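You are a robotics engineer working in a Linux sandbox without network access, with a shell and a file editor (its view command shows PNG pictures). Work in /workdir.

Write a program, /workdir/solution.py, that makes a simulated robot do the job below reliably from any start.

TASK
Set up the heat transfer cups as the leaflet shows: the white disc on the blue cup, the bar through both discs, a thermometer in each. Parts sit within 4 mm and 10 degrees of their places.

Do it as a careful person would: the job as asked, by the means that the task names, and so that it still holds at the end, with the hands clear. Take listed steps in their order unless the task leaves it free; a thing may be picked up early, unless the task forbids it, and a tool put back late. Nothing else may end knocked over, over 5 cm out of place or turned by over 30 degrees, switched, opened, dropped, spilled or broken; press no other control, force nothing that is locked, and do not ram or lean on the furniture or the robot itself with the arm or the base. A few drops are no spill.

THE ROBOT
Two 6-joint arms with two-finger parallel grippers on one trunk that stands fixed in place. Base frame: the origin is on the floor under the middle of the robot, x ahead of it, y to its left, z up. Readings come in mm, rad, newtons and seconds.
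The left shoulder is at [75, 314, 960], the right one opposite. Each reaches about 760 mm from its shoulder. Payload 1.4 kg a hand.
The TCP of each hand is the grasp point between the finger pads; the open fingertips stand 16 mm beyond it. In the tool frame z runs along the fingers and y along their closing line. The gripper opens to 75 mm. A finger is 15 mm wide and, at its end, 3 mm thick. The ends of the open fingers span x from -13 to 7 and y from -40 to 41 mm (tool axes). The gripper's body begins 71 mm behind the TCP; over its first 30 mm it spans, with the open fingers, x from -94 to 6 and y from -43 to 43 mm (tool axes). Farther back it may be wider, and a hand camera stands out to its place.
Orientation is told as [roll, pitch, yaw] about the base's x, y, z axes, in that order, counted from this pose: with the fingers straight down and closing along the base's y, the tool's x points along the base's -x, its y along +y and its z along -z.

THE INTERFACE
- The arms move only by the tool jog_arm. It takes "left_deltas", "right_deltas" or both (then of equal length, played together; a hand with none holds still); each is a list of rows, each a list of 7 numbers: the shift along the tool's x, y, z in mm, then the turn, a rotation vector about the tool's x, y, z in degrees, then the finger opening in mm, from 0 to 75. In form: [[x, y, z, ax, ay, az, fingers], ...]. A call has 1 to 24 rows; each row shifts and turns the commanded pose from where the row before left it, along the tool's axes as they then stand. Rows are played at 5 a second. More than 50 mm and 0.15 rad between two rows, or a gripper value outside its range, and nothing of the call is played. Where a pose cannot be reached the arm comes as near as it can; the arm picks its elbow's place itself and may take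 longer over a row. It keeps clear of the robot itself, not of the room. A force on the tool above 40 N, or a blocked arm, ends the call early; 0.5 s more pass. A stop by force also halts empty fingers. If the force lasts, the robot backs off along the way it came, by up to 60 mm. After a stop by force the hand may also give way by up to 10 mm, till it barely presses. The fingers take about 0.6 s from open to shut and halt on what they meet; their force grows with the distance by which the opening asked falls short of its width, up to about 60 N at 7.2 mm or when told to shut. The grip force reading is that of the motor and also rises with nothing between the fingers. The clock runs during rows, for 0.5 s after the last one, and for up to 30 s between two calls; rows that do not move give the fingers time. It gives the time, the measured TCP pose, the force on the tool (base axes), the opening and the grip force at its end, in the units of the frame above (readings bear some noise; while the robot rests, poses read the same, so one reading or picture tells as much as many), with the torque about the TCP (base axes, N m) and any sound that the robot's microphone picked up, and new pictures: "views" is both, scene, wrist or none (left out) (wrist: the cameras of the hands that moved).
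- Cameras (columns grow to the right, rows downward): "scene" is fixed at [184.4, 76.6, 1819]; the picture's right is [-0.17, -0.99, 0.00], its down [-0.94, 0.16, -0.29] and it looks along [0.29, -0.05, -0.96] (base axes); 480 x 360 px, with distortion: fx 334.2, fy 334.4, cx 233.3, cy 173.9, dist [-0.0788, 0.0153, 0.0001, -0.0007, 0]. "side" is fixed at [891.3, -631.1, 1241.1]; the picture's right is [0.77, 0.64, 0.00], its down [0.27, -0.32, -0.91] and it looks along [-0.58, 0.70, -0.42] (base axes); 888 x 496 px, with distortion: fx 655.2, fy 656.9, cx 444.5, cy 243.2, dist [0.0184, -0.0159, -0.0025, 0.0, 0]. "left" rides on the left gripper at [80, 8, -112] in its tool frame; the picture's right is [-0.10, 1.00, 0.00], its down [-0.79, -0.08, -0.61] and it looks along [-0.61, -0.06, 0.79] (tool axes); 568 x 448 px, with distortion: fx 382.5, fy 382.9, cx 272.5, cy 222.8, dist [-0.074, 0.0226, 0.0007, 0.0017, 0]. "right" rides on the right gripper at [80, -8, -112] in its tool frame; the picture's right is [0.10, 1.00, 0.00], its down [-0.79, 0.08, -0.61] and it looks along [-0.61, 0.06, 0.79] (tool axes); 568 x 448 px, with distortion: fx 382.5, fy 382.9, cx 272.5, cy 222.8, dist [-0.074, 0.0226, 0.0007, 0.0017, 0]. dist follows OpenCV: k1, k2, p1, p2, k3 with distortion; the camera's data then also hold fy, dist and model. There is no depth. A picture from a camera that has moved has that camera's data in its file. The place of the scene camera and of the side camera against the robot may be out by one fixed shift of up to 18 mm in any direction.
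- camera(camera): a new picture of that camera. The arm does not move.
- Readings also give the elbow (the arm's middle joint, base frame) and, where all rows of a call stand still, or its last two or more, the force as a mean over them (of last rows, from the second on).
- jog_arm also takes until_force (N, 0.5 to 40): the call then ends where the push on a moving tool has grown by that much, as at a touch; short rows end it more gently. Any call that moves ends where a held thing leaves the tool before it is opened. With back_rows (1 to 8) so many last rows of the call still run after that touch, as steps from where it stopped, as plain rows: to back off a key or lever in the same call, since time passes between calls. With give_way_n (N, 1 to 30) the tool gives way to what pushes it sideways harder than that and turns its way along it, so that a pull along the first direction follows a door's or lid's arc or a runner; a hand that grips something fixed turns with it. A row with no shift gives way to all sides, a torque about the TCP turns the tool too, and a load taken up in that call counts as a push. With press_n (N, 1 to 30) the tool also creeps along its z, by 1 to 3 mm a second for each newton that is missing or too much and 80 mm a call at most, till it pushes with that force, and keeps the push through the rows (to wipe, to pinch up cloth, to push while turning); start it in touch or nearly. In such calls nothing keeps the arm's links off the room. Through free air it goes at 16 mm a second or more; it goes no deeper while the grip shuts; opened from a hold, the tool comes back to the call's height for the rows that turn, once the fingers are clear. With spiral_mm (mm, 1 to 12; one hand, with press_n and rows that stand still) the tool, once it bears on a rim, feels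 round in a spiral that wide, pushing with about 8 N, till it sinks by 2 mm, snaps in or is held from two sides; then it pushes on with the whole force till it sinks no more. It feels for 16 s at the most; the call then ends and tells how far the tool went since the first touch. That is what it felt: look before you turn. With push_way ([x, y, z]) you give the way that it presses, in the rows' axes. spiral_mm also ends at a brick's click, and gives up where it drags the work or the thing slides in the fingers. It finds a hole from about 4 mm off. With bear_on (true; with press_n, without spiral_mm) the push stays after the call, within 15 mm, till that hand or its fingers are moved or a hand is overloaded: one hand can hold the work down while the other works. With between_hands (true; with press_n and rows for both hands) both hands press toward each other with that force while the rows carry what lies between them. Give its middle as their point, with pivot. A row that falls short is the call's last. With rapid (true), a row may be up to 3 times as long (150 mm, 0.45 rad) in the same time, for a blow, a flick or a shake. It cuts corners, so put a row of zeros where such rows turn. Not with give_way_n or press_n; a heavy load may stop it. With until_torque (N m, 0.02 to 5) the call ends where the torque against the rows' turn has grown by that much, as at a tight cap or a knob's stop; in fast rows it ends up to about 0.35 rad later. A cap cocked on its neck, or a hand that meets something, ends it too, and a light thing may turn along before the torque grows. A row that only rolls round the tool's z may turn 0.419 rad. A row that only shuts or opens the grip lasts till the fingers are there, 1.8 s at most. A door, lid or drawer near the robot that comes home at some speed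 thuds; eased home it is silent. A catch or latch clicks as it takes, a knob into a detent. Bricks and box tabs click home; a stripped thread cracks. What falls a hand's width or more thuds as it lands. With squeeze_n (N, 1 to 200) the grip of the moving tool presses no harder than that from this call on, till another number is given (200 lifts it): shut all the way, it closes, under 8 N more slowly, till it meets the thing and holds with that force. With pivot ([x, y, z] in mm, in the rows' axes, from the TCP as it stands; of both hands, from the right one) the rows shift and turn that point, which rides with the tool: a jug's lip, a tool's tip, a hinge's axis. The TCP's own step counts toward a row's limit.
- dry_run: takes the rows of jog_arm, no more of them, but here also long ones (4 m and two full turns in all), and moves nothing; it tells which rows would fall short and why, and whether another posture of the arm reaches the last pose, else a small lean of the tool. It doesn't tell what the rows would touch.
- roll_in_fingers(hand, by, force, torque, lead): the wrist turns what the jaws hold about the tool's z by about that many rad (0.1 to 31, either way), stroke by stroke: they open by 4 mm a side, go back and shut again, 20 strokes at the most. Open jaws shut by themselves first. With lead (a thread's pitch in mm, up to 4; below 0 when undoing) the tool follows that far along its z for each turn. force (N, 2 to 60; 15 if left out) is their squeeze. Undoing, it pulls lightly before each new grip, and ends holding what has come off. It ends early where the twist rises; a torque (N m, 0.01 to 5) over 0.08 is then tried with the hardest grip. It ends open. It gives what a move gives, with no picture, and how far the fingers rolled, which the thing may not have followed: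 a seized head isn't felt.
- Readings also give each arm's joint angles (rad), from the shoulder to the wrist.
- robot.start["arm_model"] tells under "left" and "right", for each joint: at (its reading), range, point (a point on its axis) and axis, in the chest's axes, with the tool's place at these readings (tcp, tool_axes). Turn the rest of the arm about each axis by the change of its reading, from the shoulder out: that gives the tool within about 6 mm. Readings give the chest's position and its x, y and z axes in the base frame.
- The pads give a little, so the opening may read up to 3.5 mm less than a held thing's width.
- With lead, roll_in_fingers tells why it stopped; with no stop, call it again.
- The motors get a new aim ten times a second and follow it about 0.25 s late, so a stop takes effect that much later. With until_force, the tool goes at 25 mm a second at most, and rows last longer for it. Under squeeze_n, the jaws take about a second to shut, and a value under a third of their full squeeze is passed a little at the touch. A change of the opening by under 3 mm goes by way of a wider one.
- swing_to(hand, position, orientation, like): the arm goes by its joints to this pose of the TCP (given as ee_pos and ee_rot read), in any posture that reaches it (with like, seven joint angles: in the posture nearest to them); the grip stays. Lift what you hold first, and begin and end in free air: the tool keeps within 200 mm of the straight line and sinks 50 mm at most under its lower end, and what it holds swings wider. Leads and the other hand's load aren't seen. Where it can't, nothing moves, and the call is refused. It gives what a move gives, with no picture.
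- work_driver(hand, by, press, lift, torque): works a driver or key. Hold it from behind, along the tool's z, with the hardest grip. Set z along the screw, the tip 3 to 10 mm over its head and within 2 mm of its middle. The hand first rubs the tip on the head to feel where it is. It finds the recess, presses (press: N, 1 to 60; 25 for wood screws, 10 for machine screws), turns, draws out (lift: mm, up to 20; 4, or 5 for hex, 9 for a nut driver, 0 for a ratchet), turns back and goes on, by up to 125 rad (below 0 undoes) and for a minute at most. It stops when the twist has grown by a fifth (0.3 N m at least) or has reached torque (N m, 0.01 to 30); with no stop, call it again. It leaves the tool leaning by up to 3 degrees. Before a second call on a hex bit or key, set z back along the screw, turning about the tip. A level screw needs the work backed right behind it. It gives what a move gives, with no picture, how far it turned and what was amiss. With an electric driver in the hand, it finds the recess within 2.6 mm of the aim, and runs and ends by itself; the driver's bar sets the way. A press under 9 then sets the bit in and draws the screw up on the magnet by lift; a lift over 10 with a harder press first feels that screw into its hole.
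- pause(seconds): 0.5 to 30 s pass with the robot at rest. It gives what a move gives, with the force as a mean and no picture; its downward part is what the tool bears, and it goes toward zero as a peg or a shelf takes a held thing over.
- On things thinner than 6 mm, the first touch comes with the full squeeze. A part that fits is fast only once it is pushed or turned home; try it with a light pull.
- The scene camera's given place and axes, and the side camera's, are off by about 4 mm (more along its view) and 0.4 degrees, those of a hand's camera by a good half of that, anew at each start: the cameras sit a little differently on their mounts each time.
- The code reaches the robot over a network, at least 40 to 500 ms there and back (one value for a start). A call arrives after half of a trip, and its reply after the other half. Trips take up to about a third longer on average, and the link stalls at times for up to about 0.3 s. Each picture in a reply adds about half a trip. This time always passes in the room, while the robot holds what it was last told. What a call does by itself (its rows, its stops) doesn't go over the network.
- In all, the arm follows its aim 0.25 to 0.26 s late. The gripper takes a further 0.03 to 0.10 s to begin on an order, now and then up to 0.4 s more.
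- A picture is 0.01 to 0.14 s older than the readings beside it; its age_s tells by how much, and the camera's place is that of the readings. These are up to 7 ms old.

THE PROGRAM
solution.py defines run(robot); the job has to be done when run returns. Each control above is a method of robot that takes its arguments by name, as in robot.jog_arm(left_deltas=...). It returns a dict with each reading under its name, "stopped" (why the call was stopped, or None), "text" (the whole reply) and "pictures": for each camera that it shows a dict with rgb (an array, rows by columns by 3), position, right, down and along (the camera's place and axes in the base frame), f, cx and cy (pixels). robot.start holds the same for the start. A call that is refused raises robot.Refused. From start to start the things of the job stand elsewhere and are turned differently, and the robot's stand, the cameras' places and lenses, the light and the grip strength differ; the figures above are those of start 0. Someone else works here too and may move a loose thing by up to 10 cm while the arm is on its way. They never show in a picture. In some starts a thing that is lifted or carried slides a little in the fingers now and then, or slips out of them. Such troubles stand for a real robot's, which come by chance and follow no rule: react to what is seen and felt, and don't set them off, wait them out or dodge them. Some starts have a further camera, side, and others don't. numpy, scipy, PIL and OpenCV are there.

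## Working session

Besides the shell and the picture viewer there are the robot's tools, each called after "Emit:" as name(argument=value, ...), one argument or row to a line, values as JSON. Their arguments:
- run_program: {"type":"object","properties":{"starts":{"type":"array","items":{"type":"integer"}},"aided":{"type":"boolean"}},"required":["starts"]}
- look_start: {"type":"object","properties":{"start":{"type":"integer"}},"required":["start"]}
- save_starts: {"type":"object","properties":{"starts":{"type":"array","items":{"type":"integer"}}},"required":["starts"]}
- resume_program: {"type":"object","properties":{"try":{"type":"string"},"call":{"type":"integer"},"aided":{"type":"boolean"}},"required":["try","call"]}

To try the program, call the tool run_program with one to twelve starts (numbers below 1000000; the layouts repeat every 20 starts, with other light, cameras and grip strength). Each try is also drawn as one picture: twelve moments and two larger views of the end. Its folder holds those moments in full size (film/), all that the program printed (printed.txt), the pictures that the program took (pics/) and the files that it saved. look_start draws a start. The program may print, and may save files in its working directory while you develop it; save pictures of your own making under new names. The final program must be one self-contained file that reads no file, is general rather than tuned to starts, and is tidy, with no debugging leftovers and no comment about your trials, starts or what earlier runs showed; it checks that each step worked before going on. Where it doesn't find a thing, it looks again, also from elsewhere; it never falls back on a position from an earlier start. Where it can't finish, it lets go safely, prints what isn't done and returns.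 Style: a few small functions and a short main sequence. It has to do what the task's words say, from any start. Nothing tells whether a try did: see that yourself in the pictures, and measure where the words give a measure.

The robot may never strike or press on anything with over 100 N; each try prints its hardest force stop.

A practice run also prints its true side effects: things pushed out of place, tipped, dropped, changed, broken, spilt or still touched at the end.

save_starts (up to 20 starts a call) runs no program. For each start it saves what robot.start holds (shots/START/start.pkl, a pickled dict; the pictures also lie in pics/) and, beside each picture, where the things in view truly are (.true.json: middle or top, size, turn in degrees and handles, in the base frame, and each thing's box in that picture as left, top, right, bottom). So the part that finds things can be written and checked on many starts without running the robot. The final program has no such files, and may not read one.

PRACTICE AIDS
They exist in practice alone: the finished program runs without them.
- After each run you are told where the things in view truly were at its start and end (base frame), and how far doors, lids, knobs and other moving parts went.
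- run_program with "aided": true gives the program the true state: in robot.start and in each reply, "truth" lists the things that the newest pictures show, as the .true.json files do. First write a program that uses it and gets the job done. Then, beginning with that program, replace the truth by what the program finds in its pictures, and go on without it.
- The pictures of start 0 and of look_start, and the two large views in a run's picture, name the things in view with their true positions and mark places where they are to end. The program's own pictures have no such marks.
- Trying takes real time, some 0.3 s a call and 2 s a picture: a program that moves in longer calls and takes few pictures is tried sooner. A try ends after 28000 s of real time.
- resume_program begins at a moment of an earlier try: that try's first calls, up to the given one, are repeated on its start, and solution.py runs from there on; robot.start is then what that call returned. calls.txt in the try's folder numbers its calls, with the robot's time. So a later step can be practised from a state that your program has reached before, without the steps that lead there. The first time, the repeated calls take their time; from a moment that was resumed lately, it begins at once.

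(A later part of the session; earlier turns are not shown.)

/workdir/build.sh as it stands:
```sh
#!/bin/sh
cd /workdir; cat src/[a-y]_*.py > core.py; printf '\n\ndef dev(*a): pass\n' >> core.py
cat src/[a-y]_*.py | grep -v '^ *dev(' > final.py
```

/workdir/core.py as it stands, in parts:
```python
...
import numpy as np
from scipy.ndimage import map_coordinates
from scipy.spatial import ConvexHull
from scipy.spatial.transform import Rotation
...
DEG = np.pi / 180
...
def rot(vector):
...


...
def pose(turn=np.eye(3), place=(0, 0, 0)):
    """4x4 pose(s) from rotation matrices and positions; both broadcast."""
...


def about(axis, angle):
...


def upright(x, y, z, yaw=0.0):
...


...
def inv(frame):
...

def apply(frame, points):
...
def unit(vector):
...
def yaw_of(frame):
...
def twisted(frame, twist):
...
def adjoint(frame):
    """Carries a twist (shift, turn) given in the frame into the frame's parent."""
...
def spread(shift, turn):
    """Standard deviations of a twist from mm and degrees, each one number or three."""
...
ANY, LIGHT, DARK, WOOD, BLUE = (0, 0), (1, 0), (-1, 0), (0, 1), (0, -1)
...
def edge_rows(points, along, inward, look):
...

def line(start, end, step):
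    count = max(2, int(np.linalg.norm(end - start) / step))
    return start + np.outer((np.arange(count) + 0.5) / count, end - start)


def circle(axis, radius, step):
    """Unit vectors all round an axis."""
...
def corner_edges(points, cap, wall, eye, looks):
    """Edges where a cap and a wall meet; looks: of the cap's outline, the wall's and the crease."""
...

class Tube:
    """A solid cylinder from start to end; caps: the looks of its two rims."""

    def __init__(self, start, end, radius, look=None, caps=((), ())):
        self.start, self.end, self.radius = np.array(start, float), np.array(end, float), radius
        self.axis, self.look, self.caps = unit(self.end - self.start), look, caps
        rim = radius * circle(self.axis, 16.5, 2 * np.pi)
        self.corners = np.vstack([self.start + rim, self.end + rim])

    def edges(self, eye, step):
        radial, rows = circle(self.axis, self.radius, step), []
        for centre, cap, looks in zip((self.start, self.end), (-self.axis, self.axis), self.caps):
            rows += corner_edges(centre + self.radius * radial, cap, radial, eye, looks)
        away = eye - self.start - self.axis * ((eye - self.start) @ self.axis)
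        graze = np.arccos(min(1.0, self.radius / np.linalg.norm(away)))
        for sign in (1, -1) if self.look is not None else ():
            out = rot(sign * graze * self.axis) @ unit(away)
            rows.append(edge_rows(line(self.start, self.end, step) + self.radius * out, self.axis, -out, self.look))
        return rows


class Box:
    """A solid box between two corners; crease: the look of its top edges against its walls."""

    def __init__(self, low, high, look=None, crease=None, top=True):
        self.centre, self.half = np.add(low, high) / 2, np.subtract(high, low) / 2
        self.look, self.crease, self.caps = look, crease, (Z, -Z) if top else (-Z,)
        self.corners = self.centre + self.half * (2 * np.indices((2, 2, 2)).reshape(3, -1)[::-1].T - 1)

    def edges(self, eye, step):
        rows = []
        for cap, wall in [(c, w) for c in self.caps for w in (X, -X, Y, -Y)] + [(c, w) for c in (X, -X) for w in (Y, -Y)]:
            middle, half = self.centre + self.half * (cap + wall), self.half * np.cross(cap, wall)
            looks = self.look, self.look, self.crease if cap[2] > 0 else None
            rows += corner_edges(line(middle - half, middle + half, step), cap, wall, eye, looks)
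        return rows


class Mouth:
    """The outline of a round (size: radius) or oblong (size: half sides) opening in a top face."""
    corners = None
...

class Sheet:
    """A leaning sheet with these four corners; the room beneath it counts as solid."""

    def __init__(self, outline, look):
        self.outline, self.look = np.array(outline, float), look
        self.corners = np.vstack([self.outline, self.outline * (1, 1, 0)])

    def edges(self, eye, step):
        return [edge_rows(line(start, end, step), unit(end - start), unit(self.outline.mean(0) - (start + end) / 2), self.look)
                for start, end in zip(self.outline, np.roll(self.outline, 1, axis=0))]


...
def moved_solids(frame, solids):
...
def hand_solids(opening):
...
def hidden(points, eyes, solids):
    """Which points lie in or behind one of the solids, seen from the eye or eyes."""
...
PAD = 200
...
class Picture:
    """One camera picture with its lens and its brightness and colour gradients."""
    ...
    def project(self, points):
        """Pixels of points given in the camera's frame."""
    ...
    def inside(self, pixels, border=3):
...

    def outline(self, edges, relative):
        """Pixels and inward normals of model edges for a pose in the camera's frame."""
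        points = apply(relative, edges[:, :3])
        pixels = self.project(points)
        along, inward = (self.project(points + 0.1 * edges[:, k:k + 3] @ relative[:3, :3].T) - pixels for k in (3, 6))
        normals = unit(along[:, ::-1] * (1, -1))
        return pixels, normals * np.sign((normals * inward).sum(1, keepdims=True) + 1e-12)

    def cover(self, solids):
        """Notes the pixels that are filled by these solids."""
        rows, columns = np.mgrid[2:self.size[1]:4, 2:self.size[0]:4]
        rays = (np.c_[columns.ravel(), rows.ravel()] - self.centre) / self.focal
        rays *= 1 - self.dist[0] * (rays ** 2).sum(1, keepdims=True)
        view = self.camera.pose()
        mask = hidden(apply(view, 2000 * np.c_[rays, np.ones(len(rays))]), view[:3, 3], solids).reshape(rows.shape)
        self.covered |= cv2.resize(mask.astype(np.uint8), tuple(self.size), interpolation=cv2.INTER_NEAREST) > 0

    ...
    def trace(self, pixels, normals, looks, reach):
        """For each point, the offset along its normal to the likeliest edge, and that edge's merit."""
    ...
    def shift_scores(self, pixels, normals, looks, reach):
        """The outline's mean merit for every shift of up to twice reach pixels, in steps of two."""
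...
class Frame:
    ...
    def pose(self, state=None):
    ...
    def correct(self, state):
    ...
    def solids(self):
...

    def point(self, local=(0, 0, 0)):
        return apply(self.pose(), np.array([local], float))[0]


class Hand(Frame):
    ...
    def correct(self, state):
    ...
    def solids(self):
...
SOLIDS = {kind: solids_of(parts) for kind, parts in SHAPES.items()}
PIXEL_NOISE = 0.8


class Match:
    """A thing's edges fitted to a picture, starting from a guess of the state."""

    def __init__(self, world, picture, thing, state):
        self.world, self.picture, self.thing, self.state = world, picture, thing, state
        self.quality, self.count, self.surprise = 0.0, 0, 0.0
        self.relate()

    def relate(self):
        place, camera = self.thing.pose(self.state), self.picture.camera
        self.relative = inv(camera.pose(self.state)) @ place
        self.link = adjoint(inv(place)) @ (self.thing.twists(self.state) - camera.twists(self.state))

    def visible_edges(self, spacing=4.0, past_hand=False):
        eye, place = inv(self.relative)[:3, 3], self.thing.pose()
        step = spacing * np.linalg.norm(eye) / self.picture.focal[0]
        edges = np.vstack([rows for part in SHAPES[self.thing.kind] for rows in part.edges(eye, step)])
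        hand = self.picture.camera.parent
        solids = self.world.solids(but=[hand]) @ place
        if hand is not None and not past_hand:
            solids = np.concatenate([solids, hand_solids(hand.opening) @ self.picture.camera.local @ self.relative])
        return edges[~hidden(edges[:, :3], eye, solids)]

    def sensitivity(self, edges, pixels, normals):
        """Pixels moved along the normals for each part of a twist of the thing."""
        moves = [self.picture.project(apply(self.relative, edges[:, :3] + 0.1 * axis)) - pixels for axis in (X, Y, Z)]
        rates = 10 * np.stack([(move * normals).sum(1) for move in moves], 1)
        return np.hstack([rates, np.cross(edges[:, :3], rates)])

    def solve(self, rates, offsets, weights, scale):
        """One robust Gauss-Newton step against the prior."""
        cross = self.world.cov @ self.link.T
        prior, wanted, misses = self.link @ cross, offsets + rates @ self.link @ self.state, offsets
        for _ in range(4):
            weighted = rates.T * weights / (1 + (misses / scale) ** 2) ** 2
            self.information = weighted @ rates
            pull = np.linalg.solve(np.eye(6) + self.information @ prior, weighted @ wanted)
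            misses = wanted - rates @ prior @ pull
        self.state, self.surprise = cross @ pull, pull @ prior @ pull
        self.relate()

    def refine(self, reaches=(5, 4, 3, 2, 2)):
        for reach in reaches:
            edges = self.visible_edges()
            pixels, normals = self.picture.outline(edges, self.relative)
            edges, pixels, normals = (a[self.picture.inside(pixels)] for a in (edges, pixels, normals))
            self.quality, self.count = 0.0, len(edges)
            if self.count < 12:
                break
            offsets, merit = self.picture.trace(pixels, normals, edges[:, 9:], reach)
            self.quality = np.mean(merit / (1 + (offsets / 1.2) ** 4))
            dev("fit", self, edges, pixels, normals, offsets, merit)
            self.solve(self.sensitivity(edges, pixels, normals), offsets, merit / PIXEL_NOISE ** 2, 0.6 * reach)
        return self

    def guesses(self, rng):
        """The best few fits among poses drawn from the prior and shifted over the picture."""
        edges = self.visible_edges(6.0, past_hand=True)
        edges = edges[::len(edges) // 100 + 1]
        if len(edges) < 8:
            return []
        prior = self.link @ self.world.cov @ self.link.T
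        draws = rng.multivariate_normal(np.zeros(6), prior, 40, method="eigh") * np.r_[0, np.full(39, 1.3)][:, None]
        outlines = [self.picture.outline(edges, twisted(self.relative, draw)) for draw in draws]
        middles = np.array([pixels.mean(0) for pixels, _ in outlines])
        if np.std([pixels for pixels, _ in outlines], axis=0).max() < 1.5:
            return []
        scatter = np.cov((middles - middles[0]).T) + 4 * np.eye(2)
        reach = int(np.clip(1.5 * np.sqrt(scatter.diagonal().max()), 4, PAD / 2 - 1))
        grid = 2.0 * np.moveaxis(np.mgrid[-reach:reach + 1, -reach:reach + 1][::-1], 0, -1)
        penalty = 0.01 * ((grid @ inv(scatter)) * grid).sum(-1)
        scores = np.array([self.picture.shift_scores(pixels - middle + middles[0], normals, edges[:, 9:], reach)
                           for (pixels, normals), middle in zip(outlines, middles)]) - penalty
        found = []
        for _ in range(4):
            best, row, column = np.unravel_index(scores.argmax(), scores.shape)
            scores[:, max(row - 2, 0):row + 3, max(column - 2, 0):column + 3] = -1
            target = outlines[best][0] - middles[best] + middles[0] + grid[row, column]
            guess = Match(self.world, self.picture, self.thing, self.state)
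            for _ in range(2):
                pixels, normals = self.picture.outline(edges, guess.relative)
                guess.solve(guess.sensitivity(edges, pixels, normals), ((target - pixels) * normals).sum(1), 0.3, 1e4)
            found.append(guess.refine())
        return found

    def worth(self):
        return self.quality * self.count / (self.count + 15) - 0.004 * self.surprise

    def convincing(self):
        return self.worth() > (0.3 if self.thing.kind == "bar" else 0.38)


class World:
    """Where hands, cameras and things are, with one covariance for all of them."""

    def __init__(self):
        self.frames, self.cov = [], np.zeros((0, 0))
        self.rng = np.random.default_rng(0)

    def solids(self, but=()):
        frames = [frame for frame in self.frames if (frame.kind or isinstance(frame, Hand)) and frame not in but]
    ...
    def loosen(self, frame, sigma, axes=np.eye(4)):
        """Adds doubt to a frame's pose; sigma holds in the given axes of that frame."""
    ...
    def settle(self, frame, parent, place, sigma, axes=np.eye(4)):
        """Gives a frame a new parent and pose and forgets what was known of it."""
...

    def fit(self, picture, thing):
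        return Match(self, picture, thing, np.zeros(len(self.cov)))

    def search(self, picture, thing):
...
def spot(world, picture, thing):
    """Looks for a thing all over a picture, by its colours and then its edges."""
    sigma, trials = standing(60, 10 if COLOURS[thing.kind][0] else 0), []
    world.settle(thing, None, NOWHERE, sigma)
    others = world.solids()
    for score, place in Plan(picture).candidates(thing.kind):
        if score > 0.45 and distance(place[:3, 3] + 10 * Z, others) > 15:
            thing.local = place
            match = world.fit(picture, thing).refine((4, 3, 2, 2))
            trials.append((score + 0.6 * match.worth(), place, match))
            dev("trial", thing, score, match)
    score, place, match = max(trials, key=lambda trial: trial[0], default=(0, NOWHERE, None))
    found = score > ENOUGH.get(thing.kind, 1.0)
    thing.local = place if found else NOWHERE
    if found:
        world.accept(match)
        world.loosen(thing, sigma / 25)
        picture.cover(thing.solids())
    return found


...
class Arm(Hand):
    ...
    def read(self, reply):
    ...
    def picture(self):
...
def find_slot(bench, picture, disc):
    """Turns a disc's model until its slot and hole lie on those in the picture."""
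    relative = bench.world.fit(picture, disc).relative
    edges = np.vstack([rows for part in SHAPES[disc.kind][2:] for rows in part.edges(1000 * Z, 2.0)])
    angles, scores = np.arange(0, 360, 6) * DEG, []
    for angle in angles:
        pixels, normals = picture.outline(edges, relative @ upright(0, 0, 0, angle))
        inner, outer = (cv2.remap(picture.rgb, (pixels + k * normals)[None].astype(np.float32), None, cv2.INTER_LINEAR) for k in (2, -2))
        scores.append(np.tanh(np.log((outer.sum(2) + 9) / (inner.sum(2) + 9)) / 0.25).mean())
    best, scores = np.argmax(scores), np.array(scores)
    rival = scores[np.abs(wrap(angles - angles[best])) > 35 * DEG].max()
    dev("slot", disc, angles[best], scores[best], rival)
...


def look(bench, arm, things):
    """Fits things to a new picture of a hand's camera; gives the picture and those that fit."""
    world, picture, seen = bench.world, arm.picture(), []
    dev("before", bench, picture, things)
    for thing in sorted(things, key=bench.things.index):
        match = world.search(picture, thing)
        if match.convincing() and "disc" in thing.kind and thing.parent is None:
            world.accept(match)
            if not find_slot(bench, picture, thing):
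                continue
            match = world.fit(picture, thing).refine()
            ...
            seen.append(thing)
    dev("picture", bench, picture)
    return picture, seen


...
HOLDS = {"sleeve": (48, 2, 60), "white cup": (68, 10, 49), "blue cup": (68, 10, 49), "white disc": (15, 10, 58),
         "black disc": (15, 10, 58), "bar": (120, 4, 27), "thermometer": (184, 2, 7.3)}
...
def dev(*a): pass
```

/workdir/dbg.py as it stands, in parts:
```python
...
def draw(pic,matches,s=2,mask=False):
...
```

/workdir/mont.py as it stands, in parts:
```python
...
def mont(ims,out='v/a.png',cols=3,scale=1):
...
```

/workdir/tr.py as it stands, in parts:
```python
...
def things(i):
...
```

```bash
cd /workdir && mkdir -p bak && cp -r src bak/src1 && python - <<'E'
s=open('src/b_shapes.py').read()
a=s.index('class Tube:'); b=s.index('class Sheet:')
s=s[:a]+'''class Tube:
    """A solid cylinder from start to end; caps: the looks of its two rims, which are rounded by bevel."""

    def __init__(self, start, end, radius, look=None, caps=((), ()), bevel=0.0):
        self.start, self.end, self.radius = np.array(start, float), np.array(end, float), radius
        self.axis, self.look, self.caps, self.bevel = unit(self.end - self.start), look, caps, bevel
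        rim = (radius - bevel) * circle(self.axis, 16.5, 2 * np.pi)
        self.corners = np.vstack([self.start + rim, self.end + rim])

    def edges(self, eye, step):
        radial, rows = circle(self.axis, self.radius, step), []
        for centre, cap, looks in zip((self.start, self.end), (-self.axis, self.axis), self.caps):
            rows += corner_edges(centre + self.radius * radial - self.bevel * (radial + cap), cap, radial, eye, looks)
        away = eye - self.start - self.axis * ((eye - self.start) @ self.axis)
        graze = np.arccos(min(1.0, self.radius / np.linalg.norm(away)))
        for sign in (1, -1) if self.look is not None else ():
            out = rot(sign * graze * self.axis) @ unit(away)
            rows.append(edge_rows(line(self.start, self.end, step) + self.radius * out, self.axis, -out, self.look))
        return rows


class Box:
    """A solid box between two corners; caps: its ends that have edges; crease: the look of the top against the walls."""

    def __init__(self, low, high, look=None, crease=None, caps=(Z, -Z)):
        self.centre, self.half = np.add(low, high) / 2, np.subtract(high, low) / 2
        self.look, self.crease, self.caps = look, crease, caps
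        self.corners = self.centre + self.half * (2 * np.indices((2, 2, 2)).reshape(3, -1)[::-1].T - 1)

    def edges(self, eye, step):
        rows = []
        for cap, wall in [(c, w) for c in self.caps for w in (X, -X, Y, -Y)] + [(c, w) for c in (X, -X) for w in (Y, -Y)]:
            middle, half = self.centre + self.half * (cap + wall), self.half * np.cross(cap, wall)
            looks = self.look, self.look, self.crease if cap[2] > 0 else None
            rows += corner_edges(line(middle - half, middle + half, step), cap, wall, eye, looks)
        return rows


class Mouth:
    """A round (size: radius) or oblong (size: half sides) opening in a top face, with a chamfer."""
    corners = None

    def __init__(self, centre, size, chamfer, look=DARK):
        self.centre, self.size, self.chamfer, self.look = np.array(centre, float), size, chamfer, look

    def edges(self, eye, step):
        if eye[2] < self.centre[2] + 0.25 * np.linalg.norm(eye - self.centre):
            return []
        if np.isscalar(self.size):
            outs = circle(Z, self.size, step / 2 if self.size < 10 else step)
            points = self.centre + self.size * outs
        else:
            half = np.r_[self.size, 0]
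            sides = [(line(-half * along, half * along, step / 2) + half * out, out) for out, along in ((X, Y), (-X, Y), (Y, X), (-Y, X))]
            points, outs = self.centre + np.vstack([p for p, _ in sides]), np.vstack([0 * p + out for p, out in sides])
        sees_chamfer = ((eye - points) * (Z - outs)).sum(1, keepdims=True) > 0
        return [edge_rows(points + self.chamfer * np.where(sees_chamfer, -Z, outs), np.cross(Z, outs), -outs, self.look)]


class Placed:
    """A shape under an affine map."""

    def __init__(self, shape, matrix):
        self.shape, self.matrix, self.corners = shape, matrix, apply(matrix, shape.corners)

    def edges(self, eye, step):
        return [moved_edges(self.matrix, rows) for rows in self.shape.edges(apply(inv(self.matrix), eye[None])[0], step)]


'''+s[b:]
s=s.replace('''def line(start''','''def moved_edges(frame, edges):
    return np.hstack([apply(frame, edges[:, :3]), edges[:, 3:6] @ frame[:3, :3].T, edges[:, 6:9] @ frame[:3, :3].T, edges[:, 9:]])


def line(start''')
open('src/b_shapes.py','w').write(s)
E
cat > model.py <<'E'
from core import *
DIM = dict(ho_x=110., ho_y=48., ho_0=0.5, well_x=55., well_r=30.6, well_c=2.4, sl_r=30., sl_ri=25., sl_c=1.5, sl_b=.05, sl_h=60., cup_r=24.5, cup_ri=21., cup_c=1.5, cup_b=.3, blue_ri=22.5, cup_h=75.,
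           disc_r=29., disc_z0=8., disc_h=19., disc_b=.3, slot_x=9., slot_a=3.1, slot_b=8.6, hole_x=-10., hole_r=3.9, disc_c=1.4,
           leg_x=46., leg_t=2.5, leg_w=8., bend=22., top=120., wrap_x=30., wrap_h=8.8, wrap_w=13.2, wrap_b=.8,
           th_r=3.6, col_0=151., col_1=161.3, col_r=7.2, th_h=199., bulb_r=2.5, bulb_h=10.,st_x=62.,st_y=28.,st_h=30.,bl_x=28.,bl_y=55.,bl_h=45.)
def make(d):
    d = type("D", (), d)
    def disc(look, crease):
        return [Tube((0, 0, d.disc_z0), (0, 0, d.disc_h), d.disc_r, look, ((None, look), (look, None, crease)),d.disc_b),
                Tube((0, 0, 0), (0, 0, d.disc_z0), 20), Mouth((d.slot_x, 0, d.disc_h), (d.slot_a, d.slot_b),d.disc_c),
                Mouth((d.hole_x, 0, d.disc_h), d.hole_r,d.disc_c)]
    half=np.array([d.leg_t,d.leg_w,0])
    side=[Box(d.leg_x*X-half,d.leg_x*X+half+(d.top-d.bend)*Z,ANY,caps=(-Z,))]
    side+=[Placed(Box(d.bend*X-half-3.5*Z,d.bend*X+half+3.5*Z,ANY,caps=()),pose(about(Y,-a*DEG),(d.leg_x-d.bend,0,d.top-d.bend))) for a in (10,30,50)]
    return {
        "holder": [Box((-d.ho_x, -d.ho_y, d.ho_0), (d.ho_x, d.ho_y, 24), WOOD, LIGHT), Mouth((d.well_x, 0, 24), d.well_r,d.well_c), Mouth((-d.well_x, 0, 24), d.well_r,d.well_c)],
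        "sleeve": [Tube((0, 0, 0), (0, 0, d.sl_h), d.sl_r, ANY, ((None, ANY), (ANY, None, LIGHT)),d.sl_b), Mouth((0, 0, d.sl_h), d.sl_ri,d.sl_c)],
        "white cup": [Tube((0, 0, 0), (0, 0, d.cup_h), d.cup_r, LIGHT, ((None, LIGHT), (LIGHT, None, LIGHT)),d.cup_b), Mouth((0, 0, d.cup_h), d.cup_ri,d.cup_c)],
        "blue cup": [Tube((0, 0, 0), (0, 0, d.cup_h), d.cup_r, BLUE, ((None, BLUE), (BLUE,)),d.cup_b), Mouth((0, 0, d.cup_h), d.blue_ri,0, WOOD)],
        "white disc": disc(LIGHT, LIGHT),
        "black disc": disc(DARK, None),
        "bar": [Placed(p,upright(0,0,0,a)) for p in side for a in (0,np.pi)]
        + [Placed(Tube(-d.wrap_x*X,d.wrap_x*X,d.wrap_w,ANY,((ANY,ANY),(ANY,ANY)),d.wrap_b),pose(np.diag([1,1,d.wrap_h/d.wrap_w]),d.top*Z))],
        "thermometer": [Tube((0, 0, d.bulb_h), (0, 0, d.th_h), d.th_r, ANY, ((), (ANY, ANY))),Tube((0,0,0),(0,0,d.bulb_h),d.bulb_r,WOOD,((WOOD,WOOD),())),
                        Tube((0, 0, d.col_0), (0, 0, d.col_1), d.col_r, DARK, ((DARK, DARK), (DARK, DARK)))],
        "stand": [Box((-d.st_x, -d.st_y, 0), (d.st_x, d.st_y, d.st_h), WOOD, LIGHT)],
        "block": [Box((-d.bl_x, -d.bl_y, 0), (d.bl_x, d.bl_y, d.bl_h), WOOD, LIGHT)],
    }
E
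cat > src/c_parts.py <<'E'


# ---------------------------------------------------------------- the kit, each thing from the middle of its foot

WELLS = np.array([(-55, 0, 24), (55, 0, 24)])
SLOT, HOLE = np.array([9, 0, 19]), np.array([-10, 0, 19])
LEG, BLOCK_HOLE, RACK_FLOOR = 46, 32, 8


def disc_shape(look, crease):
    return [Tube((0, 0, 8), (0, 0, 19), 29, look, ((None, look), (look, None, crease)), 0.3),
            Tube((0, 0, 0), (0, 0, 8), 20), Mouth(SLOT, (3.1, 8.6), 1.4), Mouth(HOLE, 3.9, 1.4)]


def bar_shape():
    bend = Box((19.5, -8, -3.5), (24.5, 8, 3.5), ANY, caps=())
    side = [Box((LEG - 2.5, -8, 0), (LEG + 2.5, 8, 98), ANY, caps=(-Z,))]
    side += [Placed(bend, pose(about(Y, -angle * DEG), (LEG - 22, 0, 98))) for angle in (10, 30, 50)]
    wrapping = Tube(-30 * X, 30 * X, 13.2, ANY, ((ANY, ANY), (ANY, ANY)), 0.8)
    return ([Placed(piece, upright(0, 0, 0, yaw)) for piece in side for yaw in (0, np.pi)]
            + [Placed(wrapping, pose(np.diag([1, 1, 0.667]), 120 * Z))])


SHAPES = {
    "holder": [Box((-110, -48, 0.5), (110, 48, 24), WOOD, LIGHT)] + [Mouth(well, 30.6, 2.4) for well in WELLS],
    "sleeve": [Tube((0, 0, 0), (0, 0, 60), 30, ANY, ((None, ANY), (ANY, None, LIGHT))), Mouth(60 * Z, 25, 1.5)],
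    "white cup": [Tube((0, 0, 0), (0, 0, 75), 24.5, LIGHT, ((None, LIGHT), (LIGHT, None, LIGHT)), 0.3), Mouth(75 * Z, 21, 1.5)],
    "blue cup": [Tube((0, 0, 0), (0, 0, 75), 24.5, BLUE, ((None, BLUE), (BLUE,)), 0.3), Mouth(75 * Z, 22.5, 0, WOOD)],
    "white disc": disc_shape(LIGHT, LIGHT),
    "black disc": disc_shape(DARK, None),
    "bar": bar_shape(),
    "thermometer": [Tube((0, 0, 10), (0, 0, 199), 3.6, ANY, ((), (ANY, ANY))), Tube((0, 0, 0), (0, 0, 10), 2.5, WOOD, ((WOOD, WOOD), ())),
                    Tube((0, 0, 151), (0, 0, 161.3), 7.2, DARK, ((DARK, DARK), (DARK, DARK)))],
    "stand": [Box((-62, -28, 0), (62, 28, 30), WOOD, LIGHT)],
    "block": [Box((-28, -55, 0), (28, 55, 45), WOOD, LIGHT)],
    "leaflet": [Sheet([(-210, -96, 2), (210, -96, 2), (210, 94, 265), (-210, 94, 265)], LIGHT)],
}
E
python - <<'E'
s=open('/workdir/src/d_vision.py').read()
a=s.index('    def outline(self'); b=s.index('    def cover(self')
s=s[:a]+'''    def outline(self, edges):
        """Pixels and inward normals of edges given in the camera's frame."""
        pixels = self.project(edges[:, :3])
        along, inward = (self.project(edges[:, :3] + 0.1 * edges[:, k:k + 3]) - pixels for k in (3, 6))
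        normals = unit(along[:, ::-1] * (1, -1))
        return pixels, normals * np.sign((normals * inward).sum(1, keepdims=True) + 1e-12)

'''+s[b:]
open('/workdir/src/d_vision.py','w').write(s)
s=open('/workdir/src/e_world.py').read()
a=s.index('class Match:'); b=s.index('class World:')
s=s[:a]+'''class Match:
    """The edges of some things fitted to a picture; each thing may stray a little from the state, as models are not exact."""

    def __init__(self, world, picture, things, state=None):
        self.world, self.picture, self.things = world, picture, list(things)
        self.state = np.zeros(len(world.cov)) if state is None else state
        self.strays, self.surprise = np.zeros((len(things), 6)), 0.0
        self.scores, self.counts = np.zeros((2, len(things)))
        self.relate()
        self.leeway = block_diag(*map(self.stray_doubt, self.things, self.relatives))

    def relate(self):
        camera, places = self.picture.camera, [thing.pose(self.state) for thing in self.things]
        view, twists = inv(camera.pose(self.state)), camera.twists(self.state)
        self.relatives = [twisted(view @ place, stray) for place, stray in zip(places, self.strays)]
        self.link = np.vstack([adjoint(inv(place)) @ (thing.twists(self.state) - twists) for thing, place in zip(self.things, places)])

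    @staticmethod
    def stray_doubt(thing, relative):
        middle = MIDDLES[thing.kind]
        root = np.c_[adjoint(pose(place=middle)) * spread(0.15, 0.25), np.r_[0.004 * (inv(relative)[:3, 3] - middle), 0, 0, 0]]
        return root @ root.T

    def prior(self):
        return self.link @ self.world.cov @ self.link.T + self.leeway

    def visible_edges(self, spacing=4.0, past_hand=False):
        """For each thing, the edges that the camera can see, in the thing's frame."""
        hand, found = self.picture.camera.parent, []
        room = self.world.solids(but=[hand, *self.things])
        near = [moved_solids(relative, SOLIDS[thing.kind]) for thing, relative in zip(self.things, self.relatives)]
        near.append(room @ self.things[0].pose() @ inv(self.relatives[0]))
        if hand is not None and not past_hand:
            near.append(hand_solids(hand.opening) @ self.picture.camera.local)
        for thing, relative in zip(self.things, self.relatives):
            eye = inv(relative)[:3, 3]
            step = spacing * np.linalg.norm(eye - MIDDLES[thing.kind]) / self.picture.focal[0]
            edges = np.vstack([rows for part in SHAPES[thing.kind] for rows in part.edges(eye, step)])
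            points = apply(relative, edges[:, :3])
            found.append(edges[~hidden(points, np.zeros(3), np.concatenate(near)) & (points[:, 2] > 30)
                               & self.picture.inside(self.picture.project(points), -60 if past_hand else 3)])
        return found

    def outline(self, edges, twists=None):
        relatives = self.relatives if twists is None else map(twisted, self.relatives, twists.reshape(-1, 6))
        return self.picture.outline(np.vstack([moved_edges(relative, rows) for relative, rows in zip(relatives, edges)]))

    def sensitivity(self, edges, pixels, normals):
        """Pixels moved along the normals for each part of each thing's twist."""
        moves = [self.outline(edges, np.tile(0.1 * axis, len(edges)))[0] - pixels for axis in np.eye(6)[:3]]
        rates = 10 * np.stack([(move * normals).sum(1) for move in moves], 1)
        rates = np.hstack([rates, np.cross(np.vstack(edges)[:, :3], rates)])
        return block_diag(*np.split(rates, np.cumsum([len(rows) for rows in edges[:-1]], dtype=int)))

    def solve(self, rates, offsets, weights, scale):
        """One robust Gauss-Newton step against the prior."""
        prior, wanted, misses = self.prior(), offsets + rates @ (self.link @ self.state + self.strays.ravel()), offsets
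        for _ in range(4):
            weighted = rates.T * weights / (1 + (misses / scale) ** 2) ** 2
            self.information = weighted @ rates
            pull = np.linalg.solve(np.eye(len(prior)) + self.information @ prior, weighted @ wanted)
            misses = wanted - rates @ prior @ pull
        self.state, self.strays = self.world.cov @ self.link.T @ pull, (self.leeway @ pull).reshape(-1, 6)
        self.surprise = pull @ prior @ pull
        self.relate()

    def refine(self, reaches=(5, 4, 3, 2, 2)):
        for reach in reaches:
            edges = self.visible_edges()
            self.counts, self.scores = np.array([len(rows) for rows in edges]), np.zeros(len(edges))
            if self.counts.sum() < 12:
                break
            pixels, normals = self.outline(edges)
            offsets, merit = self.picture.trace(pixels, normals, np.vstack(edges)[:, 9:], reach)
            self.scores = np.bincount(np.repeat(range(len(edges)), self.counts), merit / (1 + (offsets / 1.2) ** 4), len(edges))
            dev("fit", self, edges, pixels, normals, offsets, merit)
            self.solve(self.sensitivity(edges, pixels, normals), offsets, merit / PIXEL_NOISE ** 2, 0.6 * reach)
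        return self

    def guesses(self, rng):
        """The best few fits among poses drawn from the prior and shifted over the picture."""
        edges = self.visible_edges(6.0, past_hand=True)
        count = sum(map(len, edges))
        if count < 8:
            return []
        edges = [rows[::count // 130 + 1] for rows in edges]
        draws = rng.multivariate_normal(np.zeros(len(self.link)), self.prior(), 40, method="eigh") * np.r_[0, np.full(39, 1.3)][:, None]
        outlines = [self.outline(edges, draw) for draw in draws]
        middles = np.array([pixels.mean(0) for pixels, _ in outlines])
        if np.std([pixels for pixels, _ in outlines], axis=0).max() < 1.8:
            return []
        scatter = np.cov((middles - middles[0]).T) + 9 * np.eye(2)
        reach = int(np.clip(1.5 * np.sqrt(scatter.diagonal().max()), 4, PAD / 2 - 1))
        grid = 2.0 * np.moveaxis(np.mgrid[-reach:reach + 1, -reach:reach + 1][::-1], 0, -1)
        penalty = 0.01 * ((grid @ inv(scatter)) * grid).sum(-1)
        scores = np.array([self.picture.shift_scores(pixels - middle + middles[0], normals, np.vstack(edges)[:, 9:], reach)
                           for (pixels, normals), middle in zip(outlines, middles)]) - penalty
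        found = []
        for _ in range(4):
            best, row, column = np.unravel_index(scores.argmax(), scores.shape)
            scores[:, max(row - 2, 0):row + 3, max(column - 2, 0):column + 3] = -1
            target = outlines[best][0] - middles[best] + middles[0] + grid[row, column]
            guess = Match(self.world, self.picture, self.things)
            for _ in range(2):
                pixels, normals = guess.outline(edges)
                guess.solve(guess.sensitivity(edges, pixels, normals), ((target - pixels) * normals).sum(1), 0.3, 1e4)
            found.append(guess.refine())
        return found

    def worth(self):
        return self.scores.sum() / (self.counts.sum() + 15) - 0.004 * self.surprise / len(self.things) ** 0.5

    def seen(self):
        """The things that fit, if the whole does."""
        fits = zip(self.things, self.scores / (self.counts + 12))
        return [thing for thing, share in fits if share > 0.36] if self.worth() > 0.33 else []


'''+s[b:]
a=s.index('    def fit(self, picture')
s=s[:a]+'''    def search(self, picture, things):
        start = Match(self, picture, things)
        return max(start.guesses(self.rng) + [start.refine()], key=Match.worth)

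    def accept(self, match):
        cross = self.cov @ match.link.T
        gain = np.linalg.solve(np.eye(len(match.link)) + match.information @ match.prior(), match.information)
        self.cov = self.cov - cross @ gain @ cross.T
        self.cov = (self.cov + self.cov.T) / 2
        for frame in self.frames:
            frame.correct(match.state)
        dev("match", match)

    def see(self, picture, things):
        """Fits things to a picture as one group, then those that are left over singly; gives those that fit."""
        match = self.search(picture, things)
        seen = match.seen()
        if seen:
            self.accept(match if seen == things else Match(self, picture, seen, match.state).refine((2, 2)))
        else:
            dev("miss", match)
        return seen + [thing for thing in things if len(things) > 1 and thing not in seen and self.see(picture, [thing])]
'''
s=s.replace('''PIXEL_NOISE''','''MIDDLES = {kind: parts[0].corners.mean(0) * Z for kind, parts in SHAPES.items()}
PIXEL_NOISE''',1)
s=s.replace('''    def point(self, local''','''    def root(self):
        return self.parent.root() if self.parent is not None and self.parent.kind else self

    def point(self, local''')
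open('/workdir/src/e_world.py','w').write(s)
s=open('/workdir/src/a_geom.py').read()
s=s.replace("from scipy.ndimage import map_coordinates\n","from scipy.linalg import block_diag\n")
open('/workdir/src/a_geom.py','w').write(s)
s=open('/workdir/src/f_survey.py').read()
s=s.replace("world.fit(picture, thing).refine((4, 3, 2, 2))","Match(world, picture, [thing]).refine((4, 3, 2, 2))")
open('/workdir/src/f_survey.py','w').write(s)
s=open('/workdir/src/i_look.py').read()
s=s.replace("relative = bench.world.fit(picture, disc).relative","relative = inv(picture.camera.pose()) @ disc.pose()")
s=s.replace("picture.outline(edges, relative @ upright(0, 0, 0, angle))","picture.outline(moved_edges(relative @ upright(0, 0, 0, angle), edges))")
a=s.index('    world, picture, seen = bench.world'); b=s.index('    dev("picture", bench, picture)\n    return picture, seen')
s=s[:a]+'''    world, picture, seen = bench.world, arm.picture(), []
    dev("before", bench, picture, things)
    for root in sorted({thing.root() for thing in things}, key=bench.things.index):
        found = world.see(picture, [thing for thing in bench.things if thing.root() is root])
        if found and "disc" in root.kind and root.parent is None:
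            found = world.see(picture, found) if find_slot(bench, picture, root) else []
        seen += found
'''+s[b:]
open('/workdir/src/i_look.py','w').write(s)
E
./build.sh; grep -n "def hidden" -A10 core.py | head -14
```

```text
338:def hidden(points, eyes, solids):
339-    """Which points lie in or behind one of the solids, seen from the eye or eyes."""
340-    points, eyes = np.broadcast_arrays(points, eyes)
341-    rays, starts, out = (points - eyes).reshape(-1, 3).T, eyes.reshape(-1, 3).T, False
342-    for solid in solids:
343-        slope = solid[:, :3] @ rays + 1e-9
344-        cross = -(solid[:, :3] @ starts + solid[:, 3:] + 0.6) / slope
345-        out = out | (np.where(slope < 0, cross, 0).max(0, initial=0) < np.where(slope > 0, cross, 1).min(0, initial=1))
346-    return np.broadcast_to(out, rays.shape[1:]).reshape(points.shape[:-1])
347-
348-
```

```bash
cd /workdir && python - <<'E'
s=open('src/e_world.py').read()
a=s.index('        hand, found = self.picture.camera.parent, []'); b=s.index('    def outline(self, edges, twists')
s=s[:a]+'''        hand, edges = self.picture.camera.parent, []
        solids = [self.world.solids(but=[hand, *self.things]) @ self.things[0].pose() @ inv(self.relatives[0])]
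        if hand is not None and not past_hand:
            solids.append(hand_solids(hand.opening) @ self.picture.camera.local)
        for thing, relative in zip(self.things, self.relatives):
            eye = inv(relative)[:3, 3]
            step = spacing * np.linalg.norm(eye - MIDDLES[thing.kind]) / self.picture.focal[0]
            edges.append(np.vstack([rows for part in SHAPES[thing.kind] for rows in part.edges(eye, step)]))
            solids.append(moved_solids(relative, SOLIDS[thing.kind]))
        points = np.vstack([apply(relative, rows[:, :3]) for relative, rows in zip(self.relatives, edges)])
        shown = (points[:, 2] > 30) & self.picture.inside(self.picture.project(points), -60 if past_hand else 3)
        shown[shown] = ~hidden(points[shown], np.zeros(3), np.concatenate(solids))
        return [rows[keep] for rows, keep in zip(edges, split_like(shown, edges))]

'''+s[b:]
s=s.replace("block_diag(*np.split(rates, np.cumsum([len(rows) for rows in edges[:-1]], dtype=int)))","block_diag(*split_like(rates, edges))")
s=s.replace("np.bincount(np.repeat(range(len(edges)), self.counts), merit / (1 + (offsets / 1.2) ** 4), len(edges))","np.array([part.sum() for part in split_like(merit / (1 + (offsets / 1.2) ** 4), edges)])")
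s=s.replace('''class Match:''','''def split_like(rows, parts):
    return np.split(rows, np.cumsum([len(part) for part in parts])[:-1])


class Match:''')
open('src/e_world.py','w').write(s)
s=open('src/d_vision.py').read()
s=s.replace('''    rays, starts, out = (points - eyes).reshape(-1, 3).T, eyes.reshape(-1, 3).T, False
    for solid in solids:
        slope = solid[:, :3] @ rays + 1e-9
        cross = -(solid[:, :3] @ starts + solid[:, 3:] + 0.6) / slope
        out = out | (np.where(slope < 0, cross, 0).max(0, initial=0) < np.where(slope > 0, cross, 1).min(0, initial=1))
    return np.broadcast_to(out, rays.shape[1:]).reshape(points.shape[:-1])
''','''    ends, starts = (np.c_[a.reshape(-1, 3), np.ones(a.size // 3)].T for a in (points, eyes))
    out = np.zeros(ends.shape[1], bool)
    for solid in solids + (0, 0, 0, 0.6):
        near, far = solid @ starts, solid @ ends
        maybe = ~((near > 0) & (far > 0)).any(0)
        if maybe.any():
            near, slope = near[:, maybe], (far - near)[:, maybe] + 1e-9
            out[maybe] |= np.where(slope < 0, -near / slope, 0).max(0) < np.where(slope > 0, -near / slope, 1).min(0).clip(max=1)
    return out.reshape(points.shape[:-1])
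''')
open('src/d_vision.py','w').write(s)
E
./build.sh; cat > off.py <<'E'
"""offline replay of looks"""
import os,sys,glob,json,pickle
from dbg import *
import core
def load(name):
    class U(pickle.Unpickler):
        def persistent_load(s,p): return None
    return U(open(name,'rb')).load()
MS=[]
def dev(t,*a):
    if t=='fit': a[0].debug=a[1:]
    if t in('match','miss'): a[0].ok=t=='match'; MS.append(a[0])
core.dev=dev
def get(run,n):
    run=glob.glob(f'/workdir/runs/{run:03d}_*')[0]
    b,cam,things=load(f'{run}/b{n:03d}.pkl'); arm=cam.parent
    pic=Picture(arm.reply['pictures'][arm.side],cam); pic.cover(moved_solids(arm.pose(),hand_solids(arm.opening)))
    return b,arm,pic,things
def show(pic,ms,s=2): return draw(pic,ms,s)[::-1,::-1]
def desc(m): return ('' if m.ok else 'NO ')+f'[{m.worth():.2f} s{m.surprise:.0f}] '+', '.join(f'{t.kind} {s/max(n,1):.2f}/{n:.0f}' for t,s,n in zip(m.things,m.scores,m.counts) if n>11)
def relook(b,arm,pic,things):
    MS.clear(); arm.picture=lambda: pic; seen=look(b,arm,things)[1]; del arm.picture
    return [m for m in MS if m.counts.sum()>11]
E
cat > t11.py <<'E'
from off import *
def prep(n):
    b,arm,pic,things=get(10,n); w=b.world
    for a in b.arms: w.loosen(a,np.full(6,.7*DEG))
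    for t in b.things:
        if t.parent is not None and t.root() is b.holder:
            z={'sleeve':10,'cup':6,'disc':67}[t.kind.split()[-1]]
            x=55*np.sign(t.local[0,3]) if t.kind=='sleeve' else 0
            loose=t.kind=='black disc'
            w.settle(t,t.parent,t.parent.pose()@upright(x,0,z+2*loose,yaw_of(t.local)),spread(2,5) if loose else spread((.35,.35,.3),(.3,.3,2)))
        elif isinstance(t.parent,Arm): w.loosen(t,spread(1.5,2),pose(place=HOLDS[t.kind][0]*Z))
    return b,arm,pic,things
if __name__=='__main__':
  ims=[]
  for n in map(int,sys.argv[1:]):
    b,arm,pic,things=prep(n); t0=time.time(); ms=relook(b,arm,pic,things)
    print(n,f'{time.time()-t0:.1f}s',' | '.join(map(desc,ms))); ims.append(show(pic,[m for m in ms if m.ok]))
  mont(ims[-4:],cols=2,scale=.8)
E
export OMP_NUM_THREADS=1 OPENBLAS_NUM_THREADS=1; python t11.py 1 5 6 7 8 9 11 12 13 15 16 17 18 19 20 22 23 24 25 26 27 28 29 30 37 38 40 43 10 14 31 32
```

```text
1 1.0s [0.77 s5] holder 0.83/135, sleeve 0.83/21, sleeve 0.91/35 | [0.77 s1] blue cup 0.85/168
5 1.8s [0.78 s5] holder 0.85/157, sleeve 0.77/45, sleeve 0.86/44 | [0.74 s9] stand 0.93/130, bar 0.61/60 | [0.67 s4] blue cup 0.75/167
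6 0.5s [0.75 s1] blue cup 0.80/204
7 0.6s [0.74 s0] blue cup 0.79/230
8 1.3s [0.78 s18] holder 0.89/130, sleeve 0.84/40, sleeve 0.81/83, white cup 0.90/17 | [0.77 s1] blue cup 0.83/230
9 1.0s [0.79 s14] holder 0.90/142, sleeve 0.88/30, sleeve 0.81/89 | [0.78 s0] blue cup 0.83/230
11 0.4s [0.80 s2] black disc 0.96/79 | [0.81 s0] black disc 0.96/79
12 0.4s [0.83 s1] black disc 0.96/103 | [0.83 s0] black disc 0.95/103
13 0.3s [0.80 s2] black disc 0.92/109
15 1.4s [0.70 s16] holder 0.79/196, blue cup 0.68/45, sleeve 0.76/98, sleeve 0.73/54 | NO [0.22 s1] white cup 0.30/50 | [0.64 s1] black disc 0.73/109
16 1.4s [0.71 s13] holder 0.80/197, blue cup 0.67/45, sleeve 0.77/98, sleeve 0.71/55 | NO [0.20 s0] white cup 0.26/49 | [0.64 s1] black disc 0.73/108
17 1.1s [0.67 s16] holder 0.80/73, blue cup 0.68/108, sleeve 0.75/81, sleeve 0.75/30 | NO [0.29 s1] white cup 0.36/64 | [0.47 s1] black disc 0.59/62
18 0.8s [0.77 s12] holder 0.82/189, blue cup 0.79/26, black disc 0.95/100, sleeve 0.78/82, sleeve 0.70/74
19 0.8s [0.58 s0] holder 0.92/26 | [0.84 s5] white disc 0.96/122 | [0.85 s2] white disc 0.96/122
20 0.4s [0.81 s0] white disc 0.89/156 | [0.82 s0] white disc 0.89/156
22 0.3s [0.62 s3] white disc 0.69/181
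23 1.1s [0.78 s9] holder 0.91/53, blue cup 0.79/108, black disc 0.98/67, sleeve 0.70/42, sleeve 0.79/89 | [0.43 s1] white disc 0.47/181
24 1.0s [0.72 s18] holder 0.91/62, blue cup 0.70/70, black disc 0.98/61, sleeve 0.64/64, sleeve 0.73/114 | [0.50 s5] white disc 0.56/180
25 0.8s [0.76 s19] holder 0.90/54, white disc 0.82/160, black disc 0.91/81, sleeve 0.69/63, sleeve 0.76/92 | NO [0.24 s0] blue cup 0.55/12
26 1.1s [0.73 s3] stand 0.92/167, bar 0.64/186 | [0.80 s6] block 0.91/132, thermometer 0.82/82, thermometer 0.74/38
27 0.5s [0.68 s4] stand 0.88/86, bar 0.65/151
28 0.4s [0.67 s1] bar 0.73/173
29 1.1s [0.76 s4] holder 0.89/42, black disc 0.93/37, sleeve 0.78/33 | [0.63 s1] bar 0.69/173
30 1.1s [0.76 s9] holder 0.89/51, black disc 0.84/41, sleeve 0.81/35 | [0.64 s1] bar 0.70/173Traceback (most recent call last):
  File "/workdir/t11.py", line 16, in <module>
    b,arm,pic,things=prep(n); t0=time.time(); ms=relook(b,arm,pic,things)
                     ~~~~^^^
  File "/workdir/t11.py", line 7, in prep
    z={'sleeve':10,'cup':6,'disc':67}[t.kind.split()[-1]]
      ~~~~~~~~~~~~~~~~~~~~~~~~~~~~~~~^^^^^^^^^^^^^^^^^^^^
KeyError: 'bar'
```

View /workdir/v/a.png

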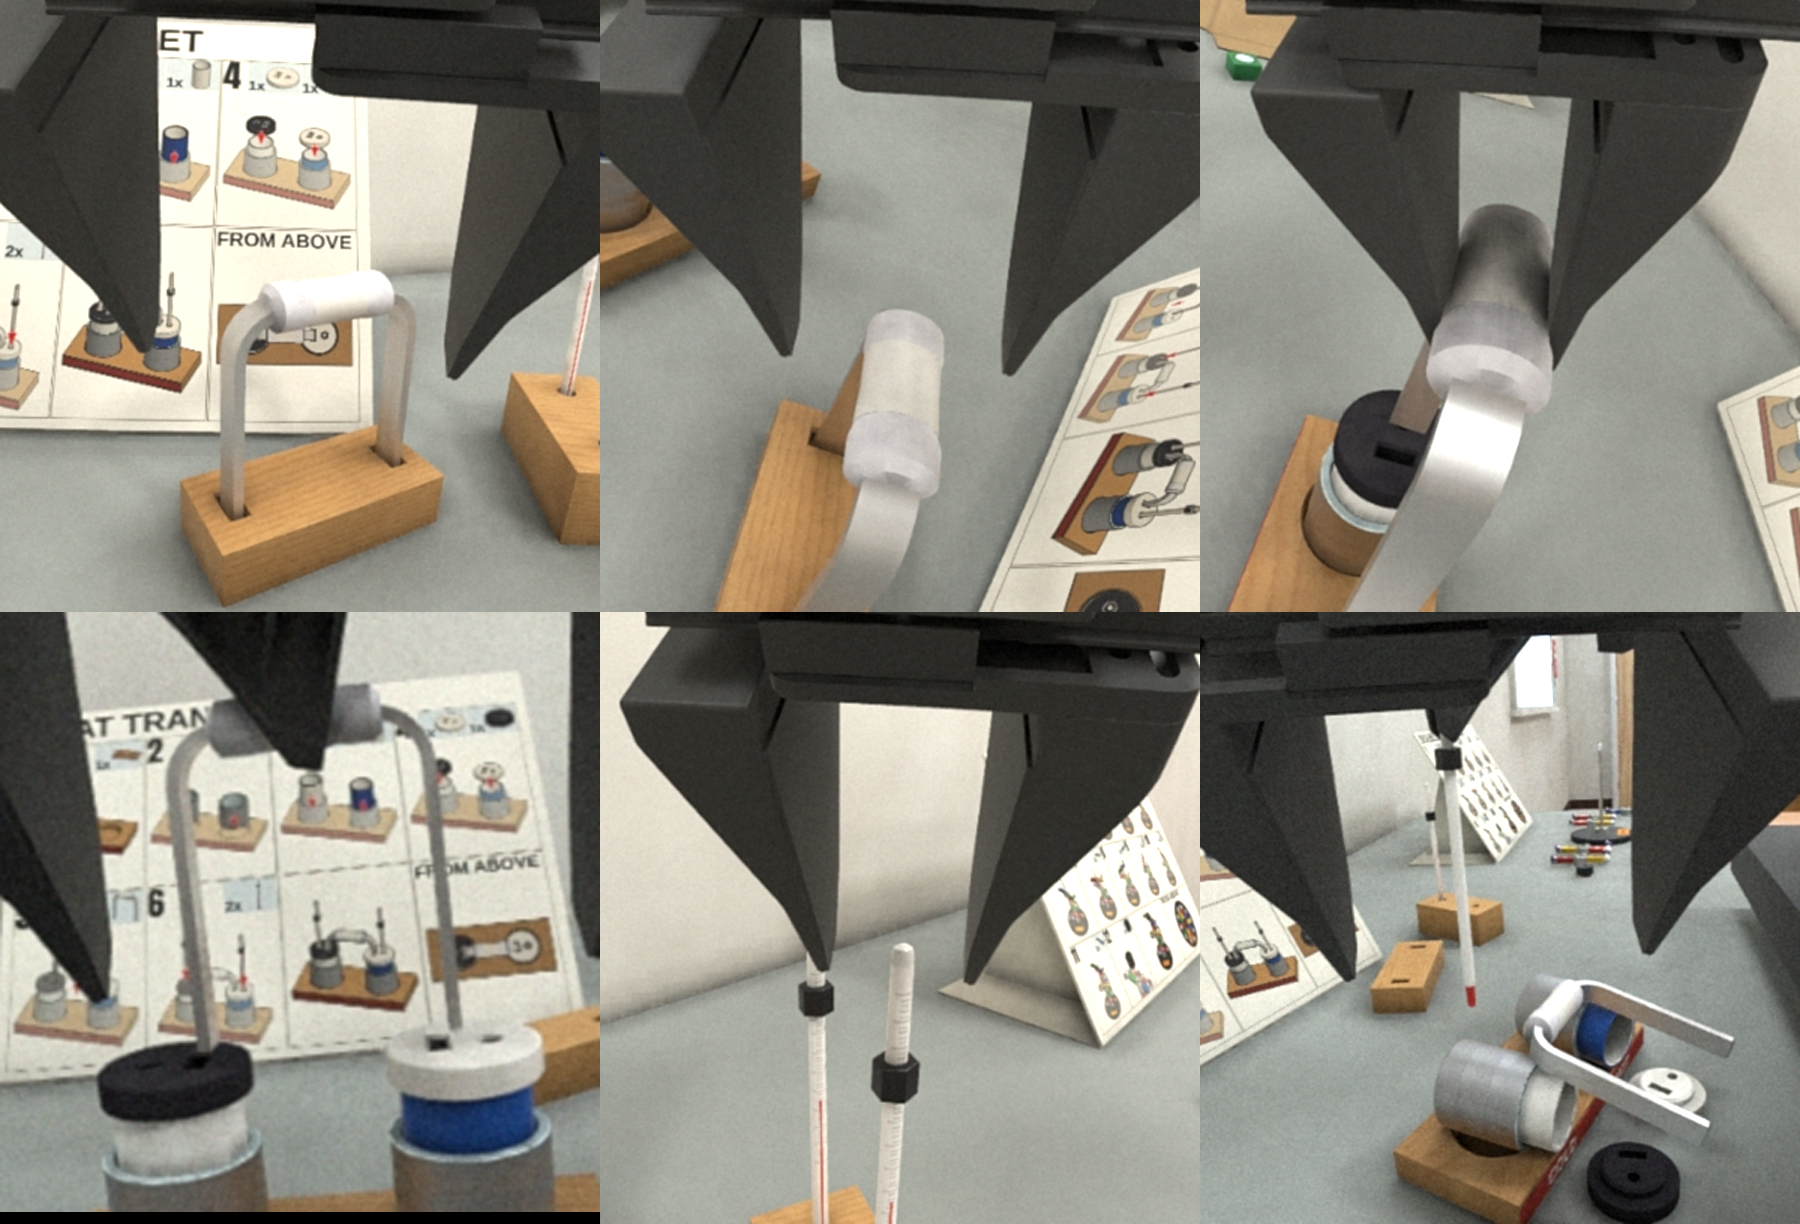

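```bash
cd /workdir && python - <<'E'
s=open('src/b_shapes.py').read()
s=s.replace('''        sees_chamfer = ((eye - points) * (Z - outs)).sum(1, keepdims=True) > 0
        return [edge_rows(points + self.chamfer * np.where(sees_chamfer, -Z, outs), np.cross(Z, outs), -outs, self.look)]
''','''        seeming = np.minimum(((eye - points) * outs).sum(1, keepdims=True) / (eye - points)[:, 2:], 1)
        return [edge_rows(points + self.chamfer * seeming * outs, np.cross(Z, outs), -outs, self.look)]
''')
open('src/b_shapes.py','w').write(s)
s=open('t11.py').read()
s=s.replace("if t.parent is not None and t.root() is b.holder:","if t.parent is not None and t.root() is b.holder and t.kind!='bar':")
open('t11.py','w').write(s)
E
./build.sh; export OMP_NUM_THREADS=1 OPENBLAS_NUM_THREADS=1; python t11.py 8 12 15 18 20 22 23 25  37 38 40 10 14 31 32
```

```text
8 1.0s [0.74 s17] holder 0.81/156, sleeve 0.77/53, sleeve 0.82/119, white cup 0.89/23 | [0.77 s1] blue cup 0.83/230
12 0.3s [0.76 s2] black disc 0.84/175 | [0.77 s0] black disc 0.84/175
15 1.2s [0.63 s17] holder 0.66/266, blue cup 0.68/45, sleeve 0.73/137, sleeve 0.70/66 | NO [0.33 s4] white cup 0.42/73 | [0.56 s2] black disc 0.61/196
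18 0.9s [0.70 s15] holder 0.70/256, blue cup 0.80/26, black disc 0.85/170, sleeve 0.76/114, sleeve 0.66/95
20 0.4s [0.81 s1] white disc 0.87/213 | [0.81 s0] white disc 0.87/213
22 0.4s [0.64 s1] white disc 0.68/254
23 1.2s [0.72 s10] holder 0.91/53, blue cup 0.79/108, black disc 0.87/111, sleeve 0.60/60, sleeve 0.65/130 | [0.50 s1] white disc 0.54/253
25 0.9s [0.70 s17] holder 0.73/66, white disc 0.80/218, black disc 0.83/138, sleeve 0.63/83, sleeve 0.66/129 | NO [0.23 s0] blue cup 0.52/12
37 0.7s [0.82 s2] stand 0.93/120 | [0.80 s11] block 0.91/130, thermometer 0.82/109, thermometer 0.84/58
38 0.4s [0.79 s7] block 0.91/53, thermometer 0.79/134, thermometer 0.91/76
40 0.4s [0.76 s2] thermometer 0.89/95
10 0.9s [0.73 s16] holder 0.79/235, blue cup 0.76/124, sleeve 0.65/59, sleeve 0.78/133, white cup 0.92/65
14 1.1s [0.61 s16] holder 0.67/245, blue cup 0.61/58, sleeve 0.71/132, sleeve 0.68/85, white cup 0.55/98 | [0.60 s2] black disc 0.65/196
31 1.6s [0.66 s9] holder 0.79/136, white disc 0.62/90, black disc 0.69/96, sleeve 0.71/85, sleeve 0.63/43 | NO [0.12 s0] white cup 0.19/23 | [0.58 s2] bar 0.65/147
32 1.4s [0.61 s13] holder 0.67/216, white disc 0.55/104, black disc 0.71/78, sleeve 0.63/73, sleeve 0.71/75 | NO [0.11 s0] white cup 0.19/20 | [0.62 s1] bar 0.68/161
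```

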